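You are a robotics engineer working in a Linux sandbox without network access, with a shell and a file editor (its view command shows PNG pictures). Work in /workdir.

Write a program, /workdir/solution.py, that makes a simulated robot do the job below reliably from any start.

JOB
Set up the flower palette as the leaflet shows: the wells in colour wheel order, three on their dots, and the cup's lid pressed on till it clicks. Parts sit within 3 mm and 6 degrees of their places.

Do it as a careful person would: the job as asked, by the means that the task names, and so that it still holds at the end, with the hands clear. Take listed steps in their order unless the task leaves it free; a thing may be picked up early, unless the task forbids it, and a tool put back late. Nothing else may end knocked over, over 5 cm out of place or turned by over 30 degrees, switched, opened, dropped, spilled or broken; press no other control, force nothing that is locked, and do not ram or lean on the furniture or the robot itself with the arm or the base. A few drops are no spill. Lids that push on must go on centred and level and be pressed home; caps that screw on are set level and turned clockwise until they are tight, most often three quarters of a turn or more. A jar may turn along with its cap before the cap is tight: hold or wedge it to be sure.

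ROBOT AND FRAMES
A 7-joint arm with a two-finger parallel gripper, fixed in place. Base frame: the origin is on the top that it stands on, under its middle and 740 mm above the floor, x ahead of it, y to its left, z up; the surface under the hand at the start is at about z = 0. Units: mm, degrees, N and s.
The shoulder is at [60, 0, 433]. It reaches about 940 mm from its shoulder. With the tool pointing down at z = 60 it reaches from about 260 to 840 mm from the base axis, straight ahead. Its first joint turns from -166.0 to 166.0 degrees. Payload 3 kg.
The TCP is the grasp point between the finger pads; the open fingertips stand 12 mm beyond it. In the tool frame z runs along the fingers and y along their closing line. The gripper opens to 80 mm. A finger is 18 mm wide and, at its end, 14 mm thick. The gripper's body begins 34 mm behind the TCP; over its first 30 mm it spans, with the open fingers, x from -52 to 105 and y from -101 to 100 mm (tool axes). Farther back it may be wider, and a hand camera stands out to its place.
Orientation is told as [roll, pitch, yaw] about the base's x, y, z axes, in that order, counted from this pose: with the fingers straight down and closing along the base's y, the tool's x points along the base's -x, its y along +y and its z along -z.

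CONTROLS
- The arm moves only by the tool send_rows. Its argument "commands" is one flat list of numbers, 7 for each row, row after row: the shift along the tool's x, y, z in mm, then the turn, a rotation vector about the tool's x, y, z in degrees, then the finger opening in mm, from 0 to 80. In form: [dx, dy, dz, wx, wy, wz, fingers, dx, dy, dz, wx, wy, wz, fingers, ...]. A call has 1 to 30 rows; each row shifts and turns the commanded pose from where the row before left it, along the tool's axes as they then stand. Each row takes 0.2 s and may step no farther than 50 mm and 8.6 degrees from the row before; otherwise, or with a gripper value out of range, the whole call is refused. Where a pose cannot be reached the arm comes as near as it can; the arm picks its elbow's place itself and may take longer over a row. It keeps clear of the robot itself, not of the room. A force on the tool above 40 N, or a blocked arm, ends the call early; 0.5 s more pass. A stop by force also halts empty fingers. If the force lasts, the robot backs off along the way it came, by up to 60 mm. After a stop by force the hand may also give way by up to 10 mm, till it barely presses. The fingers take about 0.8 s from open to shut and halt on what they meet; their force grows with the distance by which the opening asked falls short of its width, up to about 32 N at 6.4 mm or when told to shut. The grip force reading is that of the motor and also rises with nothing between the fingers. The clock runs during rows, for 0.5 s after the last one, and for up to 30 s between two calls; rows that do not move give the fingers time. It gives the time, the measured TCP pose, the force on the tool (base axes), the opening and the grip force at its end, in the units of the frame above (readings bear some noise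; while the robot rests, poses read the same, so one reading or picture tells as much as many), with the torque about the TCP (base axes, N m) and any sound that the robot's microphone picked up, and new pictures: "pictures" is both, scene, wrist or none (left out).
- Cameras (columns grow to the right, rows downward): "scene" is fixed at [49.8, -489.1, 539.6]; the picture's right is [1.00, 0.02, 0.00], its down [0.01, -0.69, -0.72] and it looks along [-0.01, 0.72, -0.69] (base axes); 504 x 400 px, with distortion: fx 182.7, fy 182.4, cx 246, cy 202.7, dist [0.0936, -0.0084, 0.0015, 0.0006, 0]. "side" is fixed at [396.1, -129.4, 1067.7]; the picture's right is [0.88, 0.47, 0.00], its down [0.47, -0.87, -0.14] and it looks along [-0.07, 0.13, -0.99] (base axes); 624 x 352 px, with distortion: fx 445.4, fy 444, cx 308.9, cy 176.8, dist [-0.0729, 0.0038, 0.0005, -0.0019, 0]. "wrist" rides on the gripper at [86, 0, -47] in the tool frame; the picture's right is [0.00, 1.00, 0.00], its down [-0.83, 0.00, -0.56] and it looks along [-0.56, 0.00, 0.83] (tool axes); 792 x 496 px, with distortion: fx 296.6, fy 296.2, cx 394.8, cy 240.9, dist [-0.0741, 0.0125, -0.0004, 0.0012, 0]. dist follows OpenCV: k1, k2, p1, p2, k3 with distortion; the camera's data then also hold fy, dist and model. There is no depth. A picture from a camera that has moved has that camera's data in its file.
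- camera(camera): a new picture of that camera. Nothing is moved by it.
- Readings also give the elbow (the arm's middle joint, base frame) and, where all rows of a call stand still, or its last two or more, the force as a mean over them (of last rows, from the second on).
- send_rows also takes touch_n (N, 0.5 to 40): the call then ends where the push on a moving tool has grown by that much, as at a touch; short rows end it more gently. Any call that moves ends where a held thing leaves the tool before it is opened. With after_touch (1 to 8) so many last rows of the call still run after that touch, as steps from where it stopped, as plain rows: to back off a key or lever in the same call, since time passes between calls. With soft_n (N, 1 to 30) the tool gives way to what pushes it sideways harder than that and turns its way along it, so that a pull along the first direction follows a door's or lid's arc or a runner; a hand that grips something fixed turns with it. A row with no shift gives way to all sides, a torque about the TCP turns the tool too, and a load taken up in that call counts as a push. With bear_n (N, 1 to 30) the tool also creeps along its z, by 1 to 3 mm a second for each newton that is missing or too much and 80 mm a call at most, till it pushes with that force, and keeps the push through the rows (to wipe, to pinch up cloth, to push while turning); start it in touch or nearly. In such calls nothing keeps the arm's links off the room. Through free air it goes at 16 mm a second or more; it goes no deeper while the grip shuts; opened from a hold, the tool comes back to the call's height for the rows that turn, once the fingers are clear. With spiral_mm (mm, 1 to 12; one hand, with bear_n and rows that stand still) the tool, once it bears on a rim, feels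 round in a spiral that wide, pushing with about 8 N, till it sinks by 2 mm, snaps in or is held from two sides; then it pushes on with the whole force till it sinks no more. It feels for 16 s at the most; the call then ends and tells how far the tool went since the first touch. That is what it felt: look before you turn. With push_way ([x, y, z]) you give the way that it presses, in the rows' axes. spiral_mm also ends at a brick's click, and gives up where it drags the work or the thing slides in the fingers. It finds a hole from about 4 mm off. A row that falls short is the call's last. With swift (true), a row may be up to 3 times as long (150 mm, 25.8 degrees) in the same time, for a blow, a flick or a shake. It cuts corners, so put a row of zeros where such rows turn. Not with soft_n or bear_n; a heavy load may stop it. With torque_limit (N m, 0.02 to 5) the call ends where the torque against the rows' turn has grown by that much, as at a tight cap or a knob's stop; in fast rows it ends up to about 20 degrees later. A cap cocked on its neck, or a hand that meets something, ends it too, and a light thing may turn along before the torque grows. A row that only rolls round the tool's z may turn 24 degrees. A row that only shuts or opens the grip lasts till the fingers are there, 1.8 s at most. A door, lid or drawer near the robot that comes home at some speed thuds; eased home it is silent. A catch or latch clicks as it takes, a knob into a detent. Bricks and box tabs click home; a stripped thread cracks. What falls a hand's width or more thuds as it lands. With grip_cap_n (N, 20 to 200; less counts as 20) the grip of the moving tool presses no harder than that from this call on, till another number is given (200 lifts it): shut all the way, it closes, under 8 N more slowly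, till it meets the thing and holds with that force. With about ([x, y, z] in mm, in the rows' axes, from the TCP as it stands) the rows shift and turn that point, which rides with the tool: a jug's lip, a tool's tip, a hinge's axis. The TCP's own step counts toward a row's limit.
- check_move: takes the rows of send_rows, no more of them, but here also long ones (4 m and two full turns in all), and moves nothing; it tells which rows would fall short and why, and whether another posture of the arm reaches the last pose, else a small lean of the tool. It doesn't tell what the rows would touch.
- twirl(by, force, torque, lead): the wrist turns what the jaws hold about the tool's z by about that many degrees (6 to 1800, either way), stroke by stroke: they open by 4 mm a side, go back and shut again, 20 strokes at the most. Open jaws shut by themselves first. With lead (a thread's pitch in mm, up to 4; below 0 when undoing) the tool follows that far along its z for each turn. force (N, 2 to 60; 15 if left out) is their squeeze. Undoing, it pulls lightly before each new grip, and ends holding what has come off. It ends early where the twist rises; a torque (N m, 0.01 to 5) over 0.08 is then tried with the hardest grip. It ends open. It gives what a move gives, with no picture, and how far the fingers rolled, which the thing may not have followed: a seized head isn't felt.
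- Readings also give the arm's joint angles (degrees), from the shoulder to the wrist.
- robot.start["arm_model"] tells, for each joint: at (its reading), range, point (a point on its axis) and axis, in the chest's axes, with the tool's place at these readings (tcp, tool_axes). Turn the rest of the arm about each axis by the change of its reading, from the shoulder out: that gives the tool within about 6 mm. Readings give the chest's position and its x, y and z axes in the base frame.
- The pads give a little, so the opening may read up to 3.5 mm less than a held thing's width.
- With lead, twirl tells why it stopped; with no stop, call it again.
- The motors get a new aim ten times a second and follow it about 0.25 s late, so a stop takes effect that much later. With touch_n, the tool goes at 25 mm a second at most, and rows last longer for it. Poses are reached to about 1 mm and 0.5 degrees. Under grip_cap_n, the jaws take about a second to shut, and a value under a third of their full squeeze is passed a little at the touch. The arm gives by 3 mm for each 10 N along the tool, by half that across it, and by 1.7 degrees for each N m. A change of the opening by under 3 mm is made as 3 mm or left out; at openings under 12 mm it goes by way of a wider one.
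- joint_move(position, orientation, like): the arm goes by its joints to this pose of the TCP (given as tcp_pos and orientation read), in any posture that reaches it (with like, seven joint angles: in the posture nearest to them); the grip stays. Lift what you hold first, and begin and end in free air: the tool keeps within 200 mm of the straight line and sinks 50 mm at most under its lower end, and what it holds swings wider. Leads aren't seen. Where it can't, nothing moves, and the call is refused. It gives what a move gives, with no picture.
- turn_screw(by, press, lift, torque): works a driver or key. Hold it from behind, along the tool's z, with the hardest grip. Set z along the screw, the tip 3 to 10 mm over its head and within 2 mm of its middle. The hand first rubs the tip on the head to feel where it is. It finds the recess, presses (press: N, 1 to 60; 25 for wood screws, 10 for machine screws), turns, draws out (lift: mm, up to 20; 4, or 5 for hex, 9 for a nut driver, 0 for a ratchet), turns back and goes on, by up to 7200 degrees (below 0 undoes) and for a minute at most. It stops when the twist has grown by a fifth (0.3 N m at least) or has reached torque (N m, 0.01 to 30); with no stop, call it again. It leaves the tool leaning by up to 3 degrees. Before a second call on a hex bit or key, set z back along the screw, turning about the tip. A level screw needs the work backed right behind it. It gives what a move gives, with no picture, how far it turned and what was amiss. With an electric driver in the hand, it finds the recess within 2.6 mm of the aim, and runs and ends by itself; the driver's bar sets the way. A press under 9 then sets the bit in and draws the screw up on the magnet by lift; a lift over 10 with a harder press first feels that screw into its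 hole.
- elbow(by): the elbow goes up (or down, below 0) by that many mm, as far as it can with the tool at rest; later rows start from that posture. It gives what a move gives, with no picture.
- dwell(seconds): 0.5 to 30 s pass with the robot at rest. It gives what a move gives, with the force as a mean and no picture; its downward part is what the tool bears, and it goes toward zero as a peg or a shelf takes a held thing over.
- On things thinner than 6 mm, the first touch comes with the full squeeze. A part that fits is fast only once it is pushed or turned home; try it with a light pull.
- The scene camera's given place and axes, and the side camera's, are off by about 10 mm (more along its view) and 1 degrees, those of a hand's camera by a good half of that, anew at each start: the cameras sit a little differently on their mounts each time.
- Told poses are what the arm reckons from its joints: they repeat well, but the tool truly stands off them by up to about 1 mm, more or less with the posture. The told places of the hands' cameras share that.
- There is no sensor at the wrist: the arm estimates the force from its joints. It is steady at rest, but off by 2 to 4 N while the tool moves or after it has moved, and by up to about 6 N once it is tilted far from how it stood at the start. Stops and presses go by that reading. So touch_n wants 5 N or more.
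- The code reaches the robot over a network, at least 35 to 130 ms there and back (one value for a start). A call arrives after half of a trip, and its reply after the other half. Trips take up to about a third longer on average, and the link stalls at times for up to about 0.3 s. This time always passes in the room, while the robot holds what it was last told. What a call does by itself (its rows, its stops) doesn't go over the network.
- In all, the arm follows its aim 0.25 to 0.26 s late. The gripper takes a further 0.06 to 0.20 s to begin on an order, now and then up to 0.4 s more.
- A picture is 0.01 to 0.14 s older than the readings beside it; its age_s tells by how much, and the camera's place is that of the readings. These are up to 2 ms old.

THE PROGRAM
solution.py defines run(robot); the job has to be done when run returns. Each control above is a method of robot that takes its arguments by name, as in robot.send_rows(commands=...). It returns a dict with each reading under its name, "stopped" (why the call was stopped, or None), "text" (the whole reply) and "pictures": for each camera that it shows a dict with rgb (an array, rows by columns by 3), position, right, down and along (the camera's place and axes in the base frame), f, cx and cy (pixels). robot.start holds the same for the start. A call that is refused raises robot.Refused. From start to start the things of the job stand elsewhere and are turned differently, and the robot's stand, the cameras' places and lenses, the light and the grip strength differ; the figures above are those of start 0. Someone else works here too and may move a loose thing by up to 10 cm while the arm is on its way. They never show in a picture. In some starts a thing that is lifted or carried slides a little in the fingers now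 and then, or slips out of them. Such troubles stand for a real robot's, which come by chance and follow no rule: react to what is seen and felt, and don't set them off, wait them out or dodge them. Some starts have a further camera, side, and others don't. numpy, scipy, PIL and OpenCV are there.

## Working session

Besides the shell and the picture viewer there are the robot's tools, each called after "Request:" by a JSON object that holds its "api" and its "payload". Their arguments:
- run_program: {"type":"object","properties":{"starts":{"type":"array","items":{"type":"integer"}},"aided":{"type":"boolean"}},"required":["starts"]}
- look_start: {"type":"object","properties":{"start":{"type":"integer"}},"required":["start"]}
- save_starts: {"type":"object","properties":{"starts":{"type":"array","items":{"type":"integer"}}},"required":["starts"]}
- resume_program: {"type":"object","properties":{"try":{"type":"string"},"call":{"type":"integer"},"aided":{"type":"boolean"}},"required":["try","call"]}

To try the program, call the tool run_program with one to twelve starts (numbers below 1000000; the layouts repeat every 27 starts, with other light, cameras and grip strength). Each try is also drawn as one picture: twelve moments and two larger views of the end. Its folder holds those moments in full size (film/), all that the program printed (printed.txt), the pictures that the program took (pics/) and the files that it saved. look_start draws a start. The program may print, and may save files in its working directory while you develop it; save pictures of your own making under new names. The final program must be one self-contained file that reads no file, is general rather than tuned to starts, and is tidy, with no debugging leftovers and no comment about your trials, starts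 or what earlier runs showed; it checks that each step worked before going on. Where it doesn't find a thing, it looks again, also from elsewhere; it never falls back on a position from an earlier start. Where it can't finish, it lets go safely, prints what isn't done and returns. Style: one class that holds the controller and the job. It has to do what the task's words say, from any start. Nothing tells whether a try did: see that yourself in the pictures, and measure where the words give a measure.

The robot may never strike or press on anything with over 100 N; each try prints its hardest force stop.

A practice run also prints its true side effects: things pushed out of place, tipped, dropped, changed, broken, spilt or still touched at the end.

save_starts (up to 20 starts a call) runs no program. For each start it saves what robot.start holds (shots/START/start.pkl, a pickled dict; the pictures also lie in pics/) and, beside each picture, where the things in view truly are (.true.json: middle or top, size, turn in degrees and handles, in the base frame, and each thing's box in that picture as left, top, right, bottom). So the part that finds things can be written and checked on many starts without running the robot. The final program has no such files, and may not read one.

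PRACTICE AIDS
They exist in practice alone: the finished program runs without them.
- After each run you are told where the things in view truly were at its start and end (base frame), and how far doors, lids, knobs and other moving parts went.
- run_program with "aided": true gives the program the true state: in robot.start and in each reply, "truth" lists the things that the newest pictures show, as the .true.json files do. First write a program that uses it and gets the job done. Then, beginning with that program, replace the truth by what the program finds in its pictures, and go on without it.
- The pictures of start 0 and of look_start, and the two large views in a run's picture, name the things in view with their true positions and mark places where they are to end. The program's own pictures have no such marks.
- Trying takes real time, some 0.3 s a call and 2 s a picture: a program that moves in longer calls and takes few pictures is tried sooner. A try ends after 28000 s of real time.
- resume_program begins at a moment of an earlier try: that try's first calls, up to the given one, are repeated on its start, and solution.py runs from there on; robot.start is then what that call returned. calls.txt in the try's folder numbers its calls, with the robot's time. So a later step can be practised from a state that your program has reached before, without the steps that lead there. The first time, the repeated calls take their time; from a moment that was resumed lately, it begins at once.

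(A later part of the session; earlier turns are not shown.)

```bash
cd /workdir; ls; cat mk.sh; wc -l src/*; cat src/a_head.py
```

```text
col.py
corr8.npy
dev.py
e1.py
ed.py
explore.py
geo.py
kin.py
lay.py
lidx.py
log.txt
m8.npy
m_a.txt
m_b.txt
mk.sh
mock.py
mont.py
pics
runs
shots
sm.sh
solution.py
src
start0
t1.py
t10.py
t11.py
t12.py
t13.py
t14.py
t15.py
t16.py
t17.py
t18.py
t19.py
t2.py
t20.py
t21.py
t22.py
t23.py
t24.py
t25.py
t26.py
t3.py
t4.py
t5.py
t6.py
t7.py
t8.py
t9.py
#!/bin/sh
cat src/a_head.py src/b_motion.py src/c_vision.py src/d_job.py > solution.py
if [ -n "$1" ]; then cat src/x_$1.py >> solution.py; fi
if [ -n "$2" ]; then echo "$2" >> solution.py; fi
python3 -c "import solution" && wc -l solution.py
  146 src/a_head.py
  296 src/b_motion.py
  278 src/c_vision.py
  456 src/d_job.py
   74 src/x_log.py
 1250 total
"""Set up the flower palette: the dish, the twelve wells, the cup and its lid.

Lengths are in mm and angles in degrees. A pose is a 4 x 4 matrix in the base frame. A part's
origin is the middle of its foot; a well's x runs to its tip, the palette's to the yellow seat.
"""
import itertools
from collections import namedtuple
from types import SimpleNamespace

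import cv2
import numpy as np
from scipy.optimize import least_squares
from scipy.spatial import ConvexHull
from scipy.spatial.transform import Rotation
from scipy.stats import siegelslopes


def pose(x=0.0, y=0.0, z=0.0, yaw=0.0, pitch=0.0, roll=0.0):
    matrix = np.eye(4)
    matrix[:3, :3] = Rotation.from_euler("ZYX", [yaw, pitch, roll], degrees=True).as_matrix()
    matrix[:3, 3] = x, y, z
    return matrix


def shifted(frame, shift):
    matrix = frame.copy()
    matrix[:len(shift), 3] += shift
    return matrix


def placed(frame, points):
    return points @ frame[:3, :3].T + frame[:3, 3]


def heading(frame):
    return np.degrees(np.arctan2(-frame[0, 1], frame[1, 1]))


def upright(frame):
    return pose(*frame[:3, 3], heading(frame))


def turn_between(a, b):
    return np.degrees(Rotation.from_matrix(a[:3, :3].T @ b[:3, :3]).as_rotvec())


def differ(a, b, shift, turn):
    return np.linalg.norm(a[:3, 3] - b[:3, 3]) > shift or np.linalg.norm(turn_between(a, b)) > turn


def wrapped(angle):
    return (angle + 180) % 360 - 180


def circle(radius, sides=24):
    angle = np.arange(sides) * 2 * np.pi / sides
    return radius * np.c_[np.cos(angle), np.sin(angle)]


def outward(outline):
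    side = np.roll(outline, -1, 0) - outline
    return np.c_[side[:, 1], -side[:, 0]] / np.linalg.norm(side, axis=1)[:, None]


def grown(outline, by):
    after = outward(outline)
    before = np.roll(after, 1, 0)
    return outline + by * (after + before) / (1 + (after * before).sum(1))[:, None]


def level(outline, z):
    return np.c_[outline, np.full(len(outline), z)]


def prism(outline, foot, top):
    return np.r_[level(outline, foot), level(outline, top)]


def box(xs, ys, zs):
    return np.array([(x, y, z) for x in xs for y in ys for z in zs], float)


# The paints in wheel order: hue, and brightness against the well's white rim.
PAINTS = {
    "yellow": (48, 1.2), "amber": (34, 1.15), "orange": (16, 1.2), "red": (0, 1.05), "rose": (337, 1.17),
    "plum": (327, 0.65), "violet": (263, 0.9), "ultramarine": (237, 0.7), "sky blue": (208, 1.1),
    "teal": (178, 0.65), "green": (122, 0.55), "lime": (75, 0.9)}

# The parts. A wall is (outline, top, foot, facing, shading). It faces outward (1) or inward (-1);
# shading says whether the level face is sure to be the brighter one at its top and at its foot.
PETAL = np.array([(28, 0), (12, 16), (-4, 16), (-28, 5), (-28, -5), (-4, -16), (12, -16)])
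SEATS = [pose(yaw=-30 * k) @ pose(94, 0, 14) for k in range(12)]
DOTS = {"yellow": 0, "red": 3, "ultramarine": 7}
DOT_PLACES = np.array([placed(SEATS[k], np.array([3.5, 0, 0.2])) for k in DOTS.values()])
WALLS = {
    "well": [(PETAL, 20, 0, 1, (1, 0)), (grown(PETAL, -1.6), 20, 16.5, -1, (1, 0))],
    "dish": [(circle(52.2, 32), 13, 0, 1, (1, 0)), (circle(49, 32), 13, None, -1, (1, 0)),
             (circle(26.3), 26, None, 1, (1, 0)), (circle(22.9), 26, None, -1, (1, 0))],
    "cup": [(circle(22.1), 46, 0, 1, (0, 0)), (circle(19), 46, None, -1, (1, 0))],
    "lid": [(circle(23.4), 10.5, 7.2, 1, (0, 0)), (circle(9, 12), 23.6, None, 1, (0, 0))],
    "palette": [(circle(131, 96), 14, None, 1, (0, 0)),
                (circle(55.8, 32), 19, 14, 1, (1, 1)), (circle(53.3, 32), 19, 14, -1, (1, 1))]
    + [(placed(seat, level(grown(PETAL, by), 0))[:, :2], 19, 14, facing, (1, 1))
       for seat in SEATS for by, facing in ((1.15, -1), (3.65, 1))],
}
BODIES = {
    "well": [prism(PETAL, 0, 20)],
    "dish": [prism(circle(52, 16), 0, 13), prism(circle(26, 16), 0, 26)],
    "cup": [prism(circle(22, 16), 0, 46)],
    "lid": [prism(circle(23.5, 16), 0, 10.5), prism(circle(9, 8), 0, 25)],
    "palette": [prism(circle(131, 24), 0, 19)],
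}
# The leaflet's steps: each part, what it goes on, and its pose there.
STEPS = {"dish": ("palette", pose(z=14)), **{name: ("palette", seat) for name, seat in zip(PAINTS, SEATS)},
         "cup": ("dish", pose(z=3.5)), "lid": ("cup", pose(z=39))}
# How each kind is handled: the fingertips' height above its foot, its width, the opening to let it go,
# how far the hand rises to be clear of it, and how deep its seat is.
Hold = namedtuple("Hold", "tips width release rise depth")
HOLDS = {"well": Hold(7.5, 32, 37, 25, 5), "dish": Hold(14.5, 52, 68, 25, 5),
         "cup": Hold(28, 44, 60, 33, 23), "lid": Hold(12.5, 17, 36, 25, 7)}
# The leaflet, and the space above and behind it that the arm keeps out of, from the leaflet's foot.
LEAFLET = np.r_[box((0, 193), (-320, 320), (0,)), box((96,), (-320, 320), (265,))]
KEEP_OUT = [box((195, 600), (-1500, 1500), (0, 1500)), box((15, 600), (-1500, 1500), (560, 1500))]

# The arm. The hand frame is the tool frame turned over: z runs up the fingers, x to the camera.
LINKS = [(0, 333, 0), (0, 0, -90), (0, 316, 90), (82.5, 0, 90), (-82.5, 384, -90), (0, 0, 90), (88, 0, 90)]
JOINT_SIGN = np.array([1, 1, 1, -1, 1, -1, 1])
JOINT_ZERO = np.array([0, 0, 0, 0, 0, 180, 45])
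ARM_FOOT = pose(60, 0, 100)
SHOULDER = np.array([60, 0, 433.0])
FLANGE = pose(z=207, yaw=135, roll=180)
CAMERA = np.array([86, 0, 47.0])
PLATE = box((-193, 147), (-130, 216), (70, 100))
POLE = prism(circle(35, 8) + (-160, 185), 100, 1500)
HAND = [box((-20, 20), (-102, 102), (36, 116)), box((-52, -20), (-16, 16), (49, 87))] + [
    np.array([(x, y, z) for x, z in side for y in (-15, 15)], float)
    for side in ([(79, 68), (100, 55), (94, 90), (114, 75)], [(20, 96), (20, 110), (84, 76), (94, 90)])]
FINGER = [box((-9, 9), (0, 14), (-12, 20)), box((-10, 10), (0, 31), (20, 36))]
# Balls that cover the arm: link (0 is the base), x, y, z in the link's frame, radius.
BALLS = np.array([
    (0, 0, 0, 50, 78), (0, -60, 0, 50, 80), (0, 0, 0, 100, 65), (0, -100, 0, 50, 70),
    (1, 0, -80, 0, 60), (1, 0, -30, 0, 60), (1, 0, -20, -60, 60), (1, 0, 0, -120, 60), (1, 0, 0, -170, 60),
    (2, 0, 0, 30, 60), (2, 0, 0, 80, 60), (2, 0, -60, 20, 60), (2, 0, -120, 0, 60), (2, 0, -170, 0, 60),
    (3, 0, 0, -100, 60), (3, 80, 60, 0, 55), (4, 0, 0, 60, 55), (4, -80, 80, 0, 60),
    (5, 0, 0, -220, 60), (5, 0, 50, -180, 50), (5, 0, 85, -120, 35), (5, 0, 92, -70, 35), (5, 0, 65, 0, 62),
    (6, 0, 0, 0, 50), (6, 80, -10, 0, 50), (6, 80, 35, 0, 52), (7, 0, 0, 70, 50), (7, 45, 45, 85, 32)])
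```

```bash
cd /workdir; cat src/b_motion.py
```

```text
class PaletteJob:
    """Drives the arm through the job, with the wrist camera as its eye."""

    def __init__(self, robot):
        self.robot = robot
        self.reply = robot.start
        self.range = np.array(robot.start["arm_model"]["range"], float)
        self.aim = self.hand()
        self.opening = 80.0
        self.mount = np.zeros(6)
        self.white = np.ones(3, np.float32)
        self.edges = {kind: self.edge_model(walls) for kind, walls in WALLS.items()}
        self.bodies = {kind: [self.solid(body) for body in bodies] for kind, bodies in BODIES.items()}
        self.hand_solids = [self.solid(block) for block in HAND]
        self.finger_solids = [self.solid(block) for block in FINGER]
        self.hand_skin = np.concatenate([self.skin(block) for block in HAND])
        self.finger_skin = np.concatenate([self.skin(block) for block in FINGER])
        self.stand = [(np.eye(4), self.solid(block)) for block in (PLATE, POLE)]
        self.furniture = []
        self.parts = {}
        self.home = set()
        self.spots = []
        self.failed = []
        self.way_back = []
        self.held = None
        self.clicked = False

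    # Geometry: a solid is a convex body, given by the directions and distances of its bounding planes.

    @staticmethod
    def solid(corners):
        ways = np.delete(box((-1, 0, 1), (-1, 0, 1), (-1, 0, 1)), 13, 0)
        ways = np.r_[ConvexHull(corners).equations[:, :3], ways]
        ways = np.unique(np.round(ways / np.linalg.norm(ways, axis=1)[:, None], 4), axis=0)
        return ways, (corners @ ways.T).max(0)

    @staticmethod
    def skin(corners):
        """Points about 10 mm apart along the edges of a block of eight corners."""
        pairs = [(corners[i], corners[i | bit]) for i in range(8) for bit in (1, 2, 4) if not i & bit]
        return np.concatenate([np.linspace(a, b, int(np.linalg.norm(b - a) / 10) + 2) for a, b in pairs])

    @staticmethod
    def gaps(points, solids):
        """How far each point is from the nearest of the (frame, solid) pairs."""
        nearest = np.full(points.shape[:-1], np.inf)
        for frame, (ways, limits) in solids:
            beyond = (points - frame[:3, 3]) @ (frame[:3, :3] @ ways.T) - limits
            nearest = np.minimum(nearest, beyond.max(-1))
        return nearest

    @staticmethod
    def hidden(eye, points, solids, margin=0.0):
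        """Which points cannot be seen from the eye for one of the solids, grown by the margin."""
        blocked = np.zeros(len(points), bool)
        for frame, (ways, limits) in solids:
            ways = frame[:3, :3] @ ways.T
            rate = (eye - points) @ ways + 1e-9
            share = (limits + margin - (points - frame[:3, 3]) @ ways) / rate
            enters = np.where(rate < 0, share, 0).max(1).clip(0, None)
            blocked |= enters < np.where(rate > 0, share, 1).min(1).clip(None, 1)
        return blocked

    @staticmethod
    def kind(name):
        return "well" if name in PAINTS else name

    def things(self, *but):
        """The solids of the parts that stand about."""
        but += (self.held.name,) if self.held else ()
        return [(frame, body) for name, frame in self.parts.items() if name not in but
                for body in self.bodies[self.kind(name)]]

    # Kinematics and clearances.

    @staticmethod
    def link(index, angles):
        a, d, alpha = LINKS[index]
        turn = np.tile(pose(z=d), (len(angles), 1, 1))
        turn[:, 0, 0] = turn[:, 1, 1] = np.cos(angles)
        turn[:, 1, 0] = np.sin(angles)
        turn[:, 0, 1] = -np.sin(angles)
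        return pose(a, roll=alpha) @ turn

    def frames(self, joints):
        """The frames of the base, the seven links and the hand, for each row of joint readings."""
        angles = np.radians(joints * JOINT_SIGN + JOINT_ZERO)
        frames = [np.tile(ARM_FOOT, (len(joints), 1, 1))]
        for index in range(7):
            frames.append(frames[-1] @ self.link(index, angles[:, index]))
        return np.stack(frames + [frames[-1] @ FLANGE], 1)

    def solve(self, hand):
        """Joint readings that give this pose of the hand, one set for every few degrees of the last joint."""
        t7 = np.radians(np.arange(*self.range[6], 3.0) + JOINT_ZERO[6])
        sixth = hand @ np.linalg.inv(FLANGE) @ np.linalg.inv(self.link(6, t7))
        v = np.einsum("nji,nj->ni", sixth[:, :3, :3], SHOULDER - sixth[:, :3, 3])
        offset, upper, fore = LINKS[3][0], LINKS[2][1], LINKS[4][1]
        a, b = np.hypot(upper, offset), np.hypot(fore, offset)
        solutions = []
        with np.errstate(invalid="ignore"):
            t4 = np.arccos((a * a + b * b - (v * v).sum(1)) / (2 * a * b))
            t4 += np.arctan2(upper, offset) + np.arctan2(fore, offset) - 2 * np.pi
            elbow = self.link(3, t4)
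            u = np.array([-offset, 0, -upper]) @ elbow[:, :3, :3] - (-offset, fore, 0)
            bend = np.arcsin(u[:, 1] / np.hypot(v[:, 0], v[:, 1]))
            for t6 in np.array([bend, np.pi - bend]) - np.arctan2(v[:, 1], v[:, 0]):
                wrist = self.link(5, t6)
                w = np.einsum("nij,nj->ni", wrist[:, :3, :3], v) * np.sign(u[:, :1])
                t5 = np.arctan2(-w[:, 1], w[:, 0])
                third = sixth[:, :3, :3] @ (elbow @ self.link(4, t5) @ wrist)[:, :3, :3].transpose(0, 2, 1)
                for side in (1, -1):
                    t1 = np.arctan2(side * third[:, 1, 2], side * third[:, 0, 2])
                    t2 = side * np.arccos(third[:, 2, 2].clip(-1, 1))
                    t3 = np.arctan2(side * third[:, 2, 1], -side * third[:, 2, 0])
                    solutions.append(np.c_[t1, t2, t3, t4, t5, t6, t7])
        joints = (np.degrees(np.concatenate(solutions)) - JOINT_ZERO) * JOINT_SIGN
        joints[:, 5] = wrapped(joints[:, 5] - 90) + 90
        return joints[((joints > self.range[:, 0]) & (joints < self.range[:, 1])).all(1)]

    def arm_room(self, frames):
        """The links' spare clearance to the robot itself and to the furniture, for each posture."""
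        link, radius = BALLS[:, 0], BALLS[:, 4]
        balls = np.einsum("nbij,bj->nbi", frames[:, link, :3], np.c_[BALLS[:, 1:4], np.ones(len(BALLS))])
        trunk, wrist, moving = link <= 2, link >= 5, link >= 3
        apart = np.linalg.norm(balls[:, trunk, None] - balls[:, None, wrist], axis=-1)
        apart -= radius[trunk, None] + radius[wrist]
        hand = frames[:, -1]
        in_hand = (balls[:, link <= 5] - hand[:, None, :3, 3]) @ hand[:, :3, :3]
        to_hand = self.gaps(in_hand, [(np.eye(4), solid) for solid in self.hand_solids]) - radius[link <= 5]
        to_room = self.gaps(balls[:, moving], self.stand + self.furniture) - radius[moving]
        to_table = balls[:, moving, 2] - radius[moving] - 55
        return np.c_[apart.min(1), to_hand, to_room - 5, to_table].min(1) - 14

    def hand_points(self, hands, opening, load):
        finger = self.finger_skin + (0, opening / 2, 0)
        skin = np.r_[self.hand_skin, finger, finger * (1, -1, 1)]
        if load:
            skin = np.r_[skin, placed(load.grip, np.concatenate(BODIES[self.kind(load.name)]))]
        return skin @ hands[:, :3, :3].transpose(0, 2, 1) + hands[:, None, :3, 3]

    def hand_room(self, hands, opening, load=None):
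        """The spare clearance of the hand and its load to the stand and the furniture, for each pose."""
        hands = np.asarray(hands)
        points = self.hand_points(hands, opening, load)
        corners = (PLATE - hands[:, None, :3, 3]) @ hands[:, :3, :3]
        poked = self.gaps(corners, [(np.eye(4), solid) for solid in self.hand_solids])
        return np.c_[self.gaps(points, self.stand[:1]), self.gaps(points, self.furniture) - 2, poked].min(1) - 7

    def low_room(self, hands, opening, things, load=None):
        """The clearance of the hand and its load to the table and these things, for each pose."""
        points = self.hand_points(np.asarray(hands), opening, load)
        room = points[..., 2].copy()
        low = room < 95
        for frame, body in things:
            near = low & (np.abs(points[..., :2] - frame[:2, 3]).max(-1) < body[1].max() + 20)
            room[near] = np.minimum(room[near], self.gaps(points[near], [(frame, body)]))
        return room.min(1)

    def postures(self, hand, spare=9.0):
        """The postures for a pose of the hand that have this much room to spare, and how awkward each is."""
        joints = self.solve(hand)
        if not len(joints):
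            return joints, np.zeros(0)
        play = np.minimum(joints - self.range[:, 0], self.range[:, 1] - joints).min(1)
        room = np.minimum(self.arm_room(self.frames(joints)), 3 * (play - 3))
        cost = np.abs(joints[:, [2, 4]]) @ (0.8, 0.4) + 3 * (25 - room).clip(0, None)
        for failed in self.failed:
            cost += 150 * np.exp(-np.abs(joints - failed).max(1) / 25)
        return joints[room > spare], cost[room > spare]

    # Motion.

    def hand(self):
        roll, pitch, yaw = self.reply["orientation"]
        return pose(*self.reply["tcp_pos"], yaw, pitch, roll) @ pose(yaw=180)

    def joints(self):
        return np.array(self.reply["joint angles"], float)

    def rows_to(self, goals, step):
        rows, here = [], self.aim
        for goal in goals:
            shift, turn = goal[:3, 3] - here[:3, 3], turn_between(here, goal)
            count = int(max(np.linalg.norm(shift) / step, np.linalg.norm(turn) / 7)) + 1
            axes = here[:3, :3]
            for _ in range(count):
                rows += [*(shift @ axes / count * (1, -1, -1)), *(turn / count * (1, -1, -1)), self.opening]
                axes = axes @ Rotation.from_rotvec(turn / count, degrees=True).as_matrix()
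            here = goal
        return [float(number) for number in rows]

    def reachable(self, *goals):
        return "fall short" not in self.robot.check_move(commands=self.rows_to(goals, 25))["text"]

    def glide(self, *goals, step=25.0, touch=None, pictures="none"):
        """Move the hand in straight lines. Returns whether it got there without a stop."""
        begin = self.aim
        guard = {"touch_n": touch} if touch else {}
        self.reply = self.robot.send_rows(commands=self.rows_to(goals, step), pictures=pictures, **guard)
        self.clicked |= "snap" in str(self.reply.get("heard"))
        self.aim = goals[-1]
        if "on the row's line" in (self.reply["stopped"] or "") and len(goals) == 1:
            line = self.aim[:3, 3] - begin[:3, 3]
            share = (self.hand()[:3, 3] - begin[:3, 3]) @ line / max(line @ line, 1e-6)
            self.aim = shifted(self.aim, (np.clip(share, 0, 1) - 1) * line)
        elif self.reply["stopped"]:
            self.aim = self.hand()
        self.check_hold()
        return not self.reply["stopped"]

    def check_hold(self):
        if self.held and self.reply["grip_width"] < self.held.width - 4:
            name, frame, self.held = self.held.name, self.hand() @ self.held.grip, None
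            self.parts[name] = pose(*frame[:2, 3], 4, heading(frame))
            raise RuntimeError(f"the {name} slipped out of the fingers")

    def fingers(self, opening, pictures="none"):
        self.opening = float(opening)
        self.glide(self.aim, pictures=pictures)

    def path_is_clear(self, way):
        """Whether straight joint moves through these postures keep their distance from everything."""
        joints = np.concatenate([np.linspace(a, b, int(np.abs(b - a).max() / 2.5) + 3) for a, b in zip(way, way[1:])])
        frames = self.frames(joints)
        room = self.arm_room(frames)
        if room.min() < min(0, room[0] - 1):
            return False
        hands, opening = frames[:, -1], self.reply["grip_width"]
        if self.held and (hands @ self.held.grip)[:, 2, 2].min() < np.cos(np.radians(25)):
            return False
        rooms = (self.hand_room(hands, opening, self.held) - 3, hands[:, 2, 3] - 65,
                 self.low_room(hands, opening, self.things(), self.held) - 10)
        return all(room.min() >= min(0, room[0] - 1, room[-1] - 1) for room in rooms)

    def route(self, goal):
        """Postures that lead to the goal round the base, low and without tipping what is held."""
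        start = self.joints()
        if not self.held and self.path_is_clear([start, goal]):
            return [goal]
        hands = self.frames(np.linspace(start, goal, 25))[:, -1]
        yaws = np.unwrap([heading(hand) for hand in hands], period=360)[[0, -1]]
        x, y, z = (hands[[0, -1], :3, 3] - SHOULDER * (1, 1, 0)).T
        ends = np.c_[np.hypot(x, y), np.arctan2(y, x), z, yaws, -np.degrees(np.arcsin(hands[[0, -1], 2, 0]))]
        count = int(np.abs(goal - start).max() / 40) + 1
        detours = [(lift, push, whole) for lift in (0, 20, 45, 90, 160) for push in (0, 40, -40, 90, -90, 150)
                   for whole in (False, True)]
        for lift, push, whole in sorted(detours, key=lambda d: d[0] + 0.3 * abs(d[1]) + 10 * d[2]):
            shares = np.linspace(0, 1, count + 1 + bool(lift or push or whole))
            way = [start]
            for share in shares if whole else shares[1:-1]:
                radius, bearing, height, yaw, pitch = ends[0] + share * (ends[1] - ends[0])
                place = SHOULDER[:2] + (radius + push) * np.array([np.cos(bearing), np.sin(bearing)])
                joints, cost = self.postures(pose(*place, height + lift, yaw, pitch))
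                if not len(joints):
                    break
                way.append(joints[(np.abs(joints - start - share * (goal - start)).sum(1) + 0.3 * cost).argmin()])
            else:
                if self.path_is_clear(way + [goal]):
                    return way[1:] + [goal]
        return None

    def swing(self, joints, halvings=3):
        """Make a straight joint move, in halves if it is refused. Returns whether the arm got there."""
        hand = self.frames(joints[None])[0, -1]
        orientation = Rotation.from_matrix((hand @ pose(yaw=180))[:3, :3]).as_euler("xyz", degrees=True)
        try:
            self.reply = self.robot.joint_move(
                position=hand[:3, 3].tolist(), orientation=orientation.tolist(), like=joints.tolist())
        except self.robot.Refused:
            if halvings and np.abs(joints - self.joints()).max() > 15:
                return self.swing((self.joints() + joints) / 2, halvings - 1) and self.swing(joints, halvings - 1)
            self.failed.append(joints)
            return False
        self.aim = self.hand() if self.reply["stopped"] else hand
        self.check_hold()
        if self.reply["stopped"]:
            raise RuntimeError("the arm was stopped on its way")
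        return True

    def travel(self, goal):
        """Go through free air to a posture. Returns whether there was a way."""
        way = self.route(goal)
        return way is not None and all(self.swing(joints) for joints in way)

    def go_to(self, hands):
        """Travel to the handiest of these poses of the hand. Returns whether one was reached."""
        options = []
        for hand in hands:
            if self.hand_room([hand], self.opening)[0] > 10:
                joints, cost = self.postures(hand)
                cost = cost + 0.25 * np.abs(joints - self.joints()).sum(1)
                options += [(cost.min(), joints[cost.argmin()])] if len(joints) else []
        return any(self.travel(joints) for _, joints in sorted(options, key=lambda option: option[0])[:4])
```

```bash
cd /workdir; cat src/c_vision.py
```

```text
    # Pictures.

    def view(self, picture):
        """A wrist picture, with the camera's told pose and the fingers that stand in its way."""
        told = pose(*picture["position"])
        axes = np.array([picture[axis] for axis in ("right", "down", "along")])
        told[:3, :3] = Rotation.from_matrix(axes.T).as_matrix()
        lens = np.array([[picture["f"], 0, picture["cx"]], [0, picture["fy"], picture["cy"]], [0, 0, 1.0]])
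        fingers = [(self.hand() @ pose(yaw=yaw) @ pose(y=self.reply["grip_width"] / 2), solid)
                   for yaw in (0, 180) for solid in self.finger_solids]
        rgb = np.asarray(picture["rgb"], np.float32)
        return SimpleNamespace(told=told, lens=lens, dist=np.array(picture["dist"], float), fingers=fingers,
                               rgb=cv2.GaussianBlur(rgb, (0, 0), 1), log=np.log(cv2.GaussianBlur(rgb, (0, 0), 0.7) + 12))

    def look(self):
        self.glide(self.aim, pictures="wrist")
        return self.view(self.reply["pictures"]["wrist"])

    def eye(self, view):
        return view.told @ pose(*self.mount)

    def project(self, view, points):
        local = placed(np.linalg.inv(self.eye(view)), points)
        x, y = np.moveaxis(local[..., :2] / np.maximum(local[..., 2:], 1), -1, 0)
        r2 = np.minimum(x * x + y * y, 4)
        k1, k2, p1, p2, k3 = view.dist
        radial = 1 + r2 * (k1 + r2 * (k2 + r2 * k3))
        bent = np.stack([x * radial + 2 * p1 * x * y + p2 * (r2 + 2 * x * x),
                         y * radial + 2 * p2 * x * y + p1 * (r2 + 2 * y * y)], -1)
        return bent * np.diag(view.lens)[:2] + view.lens[:2, 2]

    def onto_plane(self, view, pixels, z):
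        flat = cv2.undistortPointsIter(np.array(pixels, float).reshape(-1, 1, 2), view.lens, view.dist, None, None,
                                       (cv2.TERM_CRITERIA_COUNT, 20, 0))[:, 0]
        eye = self.eye(view)
        rays = level(flat, 1) @ eye[:3, :3].T
        return eye[:3, 3] + rays * (z - eye[2, 3]) / np.minimum(rays[:, 2:], -1e-3)

    @staticmethod
    def sample(image, pixels):
        places = pixels.reshape(len(pixels), -1, 2).astype(np.float32)
        values = cv2.remap(image, places, None, cv2.INTER_LINEAR, borderMode=cv2.BORDER_REPLICATE)
        return values.reshape(pixels.shape[:-1] + image.shape[2:])

    @staticmethod
    def inside(view, pixels, border=4):
        return ((pixels > border) & (pixels < np.array(view.rgb.shape[1::-1]) - 1 - border)).all(-1)

    def hsv(self, rgb):
        balanced = np.array(rgb / self.white, np.float32)
        return cv2.cvtColor(balanced.reshape(1, -1, 3), cv2.COLOR_RGB2HSV).reshape(balanced.shape)

    def covers(self, view, name):
        """The solids that may hide this part from the camera."""
        solids = self.things("palette", name) + self.stand[:1] + self.furniture[:1] + view.fingers
        if self.held and self.held.name != name:
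            solids += [(self.hand() @ self.held.grip, body) for body in self.bodies[self.kind(self.held.name)]]
        return solids

    # Fitting a part's edges to a picture.

    @staticmethod
    def edge_model(walls):
        """Short edges as (end, end, normal, normal, way to the brighter side).

        An edge shows where just one of its normals faces the eye.
        """
        edges, up, none = [], np.array([0, 0, 1.0]), np.zeros(3)
        for outline, top, foot, facing, shading in walls:
            normals = level(outward(outline) * facing, 0)
            for i, (a, b) in enumerate(zip(outline, np.roll(outline, -1, 0))):
                lines = [(np.r_[a, top], np.r_[b, top], up, none, -normals[i] * shading[0])]
                if foot is not None:
                    lines.append((np.r_[a, foot], np.r_[b, foot], normals[i], none, normals[i] * shading[1]))
                    if facing > 0 and top - foot > 15:
                        lines.append((np.r_[a, foot], np.r_[a, top], normals[i], normals[i - 1], none))
                for begin, end, *faces in lines:
                    cuts = np.linspace(begin, end, int(np.linalg.norm(end - begin) / 14) + 2)
                    edges += [(*ends, *faces) for ends in zip(cuts, cuts[1:])]
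        return np.array(edges)

    def profiles(self, view, kind, frame, reach, covers):
        """For each edge in sight, the contrast across it in half pixels, and how it moves with the pose."""
        eye, edges = self.eye(view)[:3, 3], self.edges[kind]
        to_eye = placed(np.linalg.inv(frame), eye) - edges[:, 0]
        edges = edges[((to_eye * edges[:, 2]).sum(1) > 0) != ((to_eye * edges[:, 3]).sum(1) > 0)]
        local = np.linspace(edges[:, 0], edges[:, 1], 9, axis=1)[:, 1:-1]
        points = placed(frame, local)
        pixels = self.project(view, points)
        probes = points[:, ::3].reshape(-1, 3)
        own = [(frame, body) for body in self.bodies[kind][1:]]
        covered = self.hidden(eye, probes, covers, 1.5) | self.hidden(eye, probes, own, -1)
        along = pixels[:, -1] - pixels[:, 0]
        length = np.linalg.norm(along, axis=1)
        seen = ~covered.reshape(-1, 3).any(1) & self.inside(view, pixels).all(1) & (length > 2)
        if seen.sum() < 8:
            return None
        across = (along[:, ::-1] * (1, -1))[seen] / length[seen, None]
        middles, pixels = local[seen, 3], pixels[seen]
        moved = np.array([self.project(view, placed(frame @ pose(*step), middles)) for step in 0.1 * np.eye(6)])
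        rates = ((moved - pixels[:, 3]) * across).sum(2).T / 0.1
        span = int(min(1.3 * np.linalg.norm(rates * reach, axis=1).max(), 60)) + 4
        offsets = np.arange(-2 * span - 1, 2 * span + 2) / 2
        strips = self.sample(view.log, pixels[:, :, None] + offsets[:, None] * across[:, None, None]).mean(1)
        change = strips[:, 2:] - strips[:, :-2]
        brighter = self.project(view, placed(frame, middles + edges[seen, 4])) - pixels[:, 3]
        wrong_way = change.sum(2) * np.round((brighter * across).sum(1), 3)[:, None] < 0
        return np.linalg.norm(change, axis=2) * np.where(wrong_way, 0, 1), rates

    def fit(self, view, kind, guess, spread, covers):
        """The pose near the guess that suits the picture's edges best, and how well it does, from 0 to 1.

        The spread is the guess's uncertainty along and about its axes, in the order that pose takes them.
        """
        spread = np.maximum(spread, 0.01)
        reach = 2 * spread
        found = self.profiles(view, kind, guess, reach, covers)
        if found is None:
            return guess, 0.0
        contrast, rates = found
        strength = contrast / (contrast + 0.06)
        strength -= cv2.blur(strength, (15, 1))
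        middle, best = strength.shape[1] // 2, np.zeros((1, 6))
        random = np.random.default_rng(0)
        for scale, blur, keep in ((1, 2.5, 40), (0.2, 1.2, 10), (0.07, 0.6, 1)):
            steps = np.repeat(best, 4000 // len(best), 0) + random.uniform(-scale, scale, (4000, 6)) * reach
            steps = np.r_[best, steps.clip(-reach, reach)]
            index = (np.rint(2 * steps @ rates.T).astype(int) + middle).clip(0, 2 * middle)
            score = cv2.GaussianBlur(strength, (13, 1), blur)[np.arange(len(rates)), index].sum(1)
            best = steps[np.argsort(0.05 * ((steps / spread) ** 2).sum(1) - score)[:keep]]
        step = best[0]
        for window in (4, 3, 3):
            found = self.profiles(view, kind, guess @ pose(*step), 0, covers)
            if found is None:
                return guess, 0.0
            contrast, rates = found
            rows, middle = np.arange(len(rates)), contrast.shape[1] // 2
            near = np.arange(middle - window, middle + window + 1)
            peaks = (contrast[:, near] >= contrast[:, near - 1]) & (contrast[:, near] > contrast[:, near + 1])
            index = near[(peaks * contrast[:, near] * np.exp(-((near - middle) / window) ** 2)).argmax(1)]
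            left, top, right = (contrast[rows, index + k] for k in (-1, 0, 1))
            offset = (index - middle + ((right - left) / np.maximum(4 * top - 2 * left - 2 * right, 1e-6)).clip(-1, 1)) / 2
            weight = peaks.any(1) * top / (top + 0.04) / (1 + offset ** 2)
            normal = rates.T * weight / 0.4 ** 2
            step = step + np.linalg.solve(normal @ rates + np.diag(spread ** -2), normal @ offset - step / spread ** 2)
        return guess @ pose(*step), weight.mean()

    # Finding things.

    def blobs(self, view, name, z):
        """Patches of a paint, as they would lie at this height: (centre, area, direction of length)."""
        hsv = self.hsv(view.rgb)
        mask = (np.abs(wrapped(hsv[..., 0] - PAINTS[name][0])) < 13) & (hsv[..., 1] > 0.37) & (hsv[..., 2] > 12)
        mask = cv2.morphologyEx(mask.astype(np.uint8), cv2.MORPH_OPEN, np.ones((3, 3), np.uint8))
        found = []
        for contour in cv2.findContours(mask, cv2.RETR_EXTERNAL, cv2.CHAIN_APPROX_NONE)[0]:
            if len(contour) < 16 or not self.inside(view, contour, 1).all():
                continue
            outline = self.onto_plane(view, contour, z)[:, :2]
            m = cv2.moments((outline - outline[0]).astype(np.float32))
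            if m["m00"] > 60:
                centre = np.r_[outline[0] + np.array([m["m10"], m["m01"]]) / m["m00"], z]
                found.append((centre, m["m00"], np.degrees(np.arctan2(2 * m["mu11"], m["mu20"] - m["mu02"])) / 2))
        return found

    def rings(self, view, radius, z):
        """The likeliest centres of a level ring of this radius and height."""
        corner = self.eye(view)[:2, 3] - 360
        grid = box(range(720), range(720), (z,)).reshape(720, 720, 3) + (*corner, 0)
        pixels = self.project(view, grid)
        flat = self.sample(view.log, pixels).mean(2)
        dx, dy = (np.gradient(flat, axis=axis) * self.inside(view, pixels) for axis in (0, 1))
        slopes = (dx + 1j * dy) ** 2 / (dx ** 2 + dy ** 2 + 0.02 ** 2)
        x, y = np.ogrid[-60:61, -60:61]
        ring = np.exp(-((np.hypot(x, y) - radius) / 1.5) ** 2 + 2j * np.arctan2(y, x))
        votes = sum(cv2.filter2D(part(slopes).astype(np.float32), -1, part(ring)) for part in (np.real, np.imag))
        peaks = np.argwhere(votes == cv2.dilate(votes, np.ones((21, 21))))
        return [grid[i, k] for i, k in peaks[np.argsort(-votes[tuple(peaks.T)])[:8]]]

    def colours(self, view, frame, outline, z):
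        return self.sample(view.rgb, self.project(view, placed(frame, level(outline, z))))

    def looks_right(self, view, name, frame):
        """Whether what stands at this pose has the part's colour."""
        if name in PAINTS:
            hue, saturation, value = self.hsv(np.median(self.colours(view, frame, circle(6), 16.5), 0))
            corners = grown(PETAL, -0.8)
            rim = np.linspace(corners, np.roll(corners, 1, 0), 5).reshape(-1, 2)
            value /= np.percentile(self.colours(view, frame, rim, 20)[:, 1], 80)
            hues, values = np.array(list(PAINTS.values())).T
            misses = np.hypot(wrapped(hue - hues) / 4, np.log(max(value, 0.01) / values) / 0.25)
            return saturation > 0.35 and list(PAINTS)[misses.argmin()] == name
        if name == "palette":
            return True
        radius, z = {"dish": (38, 3), "cup": (14, 46), "lid": (17, 10)}[name]
        hue, saturation, value = self.hsv(np.median(self.colours(view, frame, circle(radius), z), 0))
        value /= np.percentile(self.colours(view, frame, circle(radius + 25), 0)[:, 1], 75) + 1
        bluish = saturation > 0.2 and abs(hue - 195) < 30
        return {"dish": saturation < 0.25 and value > 0.5, "cup": bluish, "lid": value < 0.5 and not bluish}[name]

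    def match(self, view, name, guess, spread):
        """The part's pose near the guess and the quality of the fit, which is 0 if it isn't there."""
        spread = np.array(spread, float)
        spread[3] *= name == "palette" or name in PAINTS
        frame, quality = self.fit(view, self.kind(name), guess, spread, self.covers(view, name))
        return frame, quality if quality > (0.3 if name == "palette" else 0.38) else 0.0

    def spot(self, view, name):
        """Where the picture shows the part, wherever that may be, or None."""
        if name == "palette":
            found = self.dots(view)
            guesses = [found[0]] if found else [
                pose(*centre[:2], 0, heading(self.parts[name])) for centre in self.rings(view, 55, 19)]
        elif name in PAINTS:
            guesses = [pose(*centre[:2], foot, direction + turn) @ pose(-1.5) for foot in (3, 16)
                       for centre, area, direction in self.blobs(view, name, foot + 17) if 400 < area < 1700
                       for turn in (0, 180)]
        else:
            radius, z = {"dish": (50.5, 13), "cup": (20, 46), "lid": (23.5, 10)}[name]
            guesses = [pose(*centre[:2], foot) for foot in (3, 16) for centre in self.rings(view, radius, foot + z)]
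        best, frame = 0.38 if name == "palette" else 0.48, None
        for guess in guesses:
            top = placed(guess, np.array([[0, 0, 20.0]]))
            if not self.hidden(self.eye(view)[:3, 3], top, self.covers(view, name))[0]:
                found, quality = self.match(view, name, guess, (3, 3, 2, 6, 0, 0))
                quality -= 0.005 * guess[2, 3]
                if quality > best and self.looks_right(view, name, found):
                    best, frame = quality, found
        return frame

    def dots(self, view):
        """The palette's pose by its three dots, and the dots' pixels, or None."""
        model = DOT_PLACES[:, :2] @ (1, 1j)
        options = [[centre for centre, area, _ in self.blobs(view, name, DOT_PLACES[0, 2]) if 110 < area < 400]
                   for name in DOTS]
        best = None
        for centres in map(np.array, itertools.product(*options)):
            seen = centres[:, :2] @ (1, 1j)
            turn = np.angle(((seen - seen.mean()) * (model - model.mean()).conj()).sum())
            origins = seen - model * np.exp(1j * turn)
            if origins.std() < (best[0] if best else 7):
                frame = pose(origins.mean().real, origins.mean().imag, 0, np.degrees(turn))
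                best = origins.std(), frame, self.project(view, centres)
        return best and best[1:]

    def calibrate(self, sightings):
        """Find how the camera sits on its mount, and the palette with it, from several views of the dots."""
        def misses(values):
            self.mount = values[:6]
            dots = placed(pose(*values[6:]), DOT_PLACES)
            pixels = [(self.project(view, dots) - seen).ravel() / 0.4 for view, seen in sightings]
            return np.r_[np.concatenate(pixels), values[:6] / (5, 5, 5, 0.7, 0.7, 0.7), values[8] / 0.3]

        palette = self.parts["palette"]
        result = least_squares(misses, np.r_[self.mount, palette[:3, 3], heading(palette)], loss="soft_l1")
        self.mount, self.parts["palette"] = result.x[:6], pose(*result.x[6:])
        return result

    def bare(self, views, points):
        """Which of these points show as bare table in any of the palette's views."""
        def tint(view, places):
            logs = np.log(self.sample(view.rgb, self.project(view, places)) / self.white + 2)
            return logs - logs.mean(-1, keepdims=True)

        around = placed(self.parts["palette"], level(circle(146, 72), 0))
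        table = np.median(np.concatenate([tint(view, around) for view in views]), 0)
        return np.any([self.inside(view, self.project(view, points))
                       & (np.linalg.norm(tint(view, points) - table, axis=-1) < np.linalg.norm(table) / 2)
                       for view in views], 0)

    def leaflet_foot(self, views):
        """The line where the bare table ends behind the palette, as a frame whose x points away."""
        along, across = np.arange(136, 240), np.arange(-100, 101, 8)
        points = placed(self.parts["palette"], box(along, across, (0,)).reshape(len(along), -1, 3))
        ends = along[np.cumsum(self.bare(views, points) - 0.5, 0).argmax(0)]
        slope, distance = siegelslopes(ends, across)
        return self.parts["palette"] @ pose(distance, yaw=-np.degrees(np.arctan(slope)))
```

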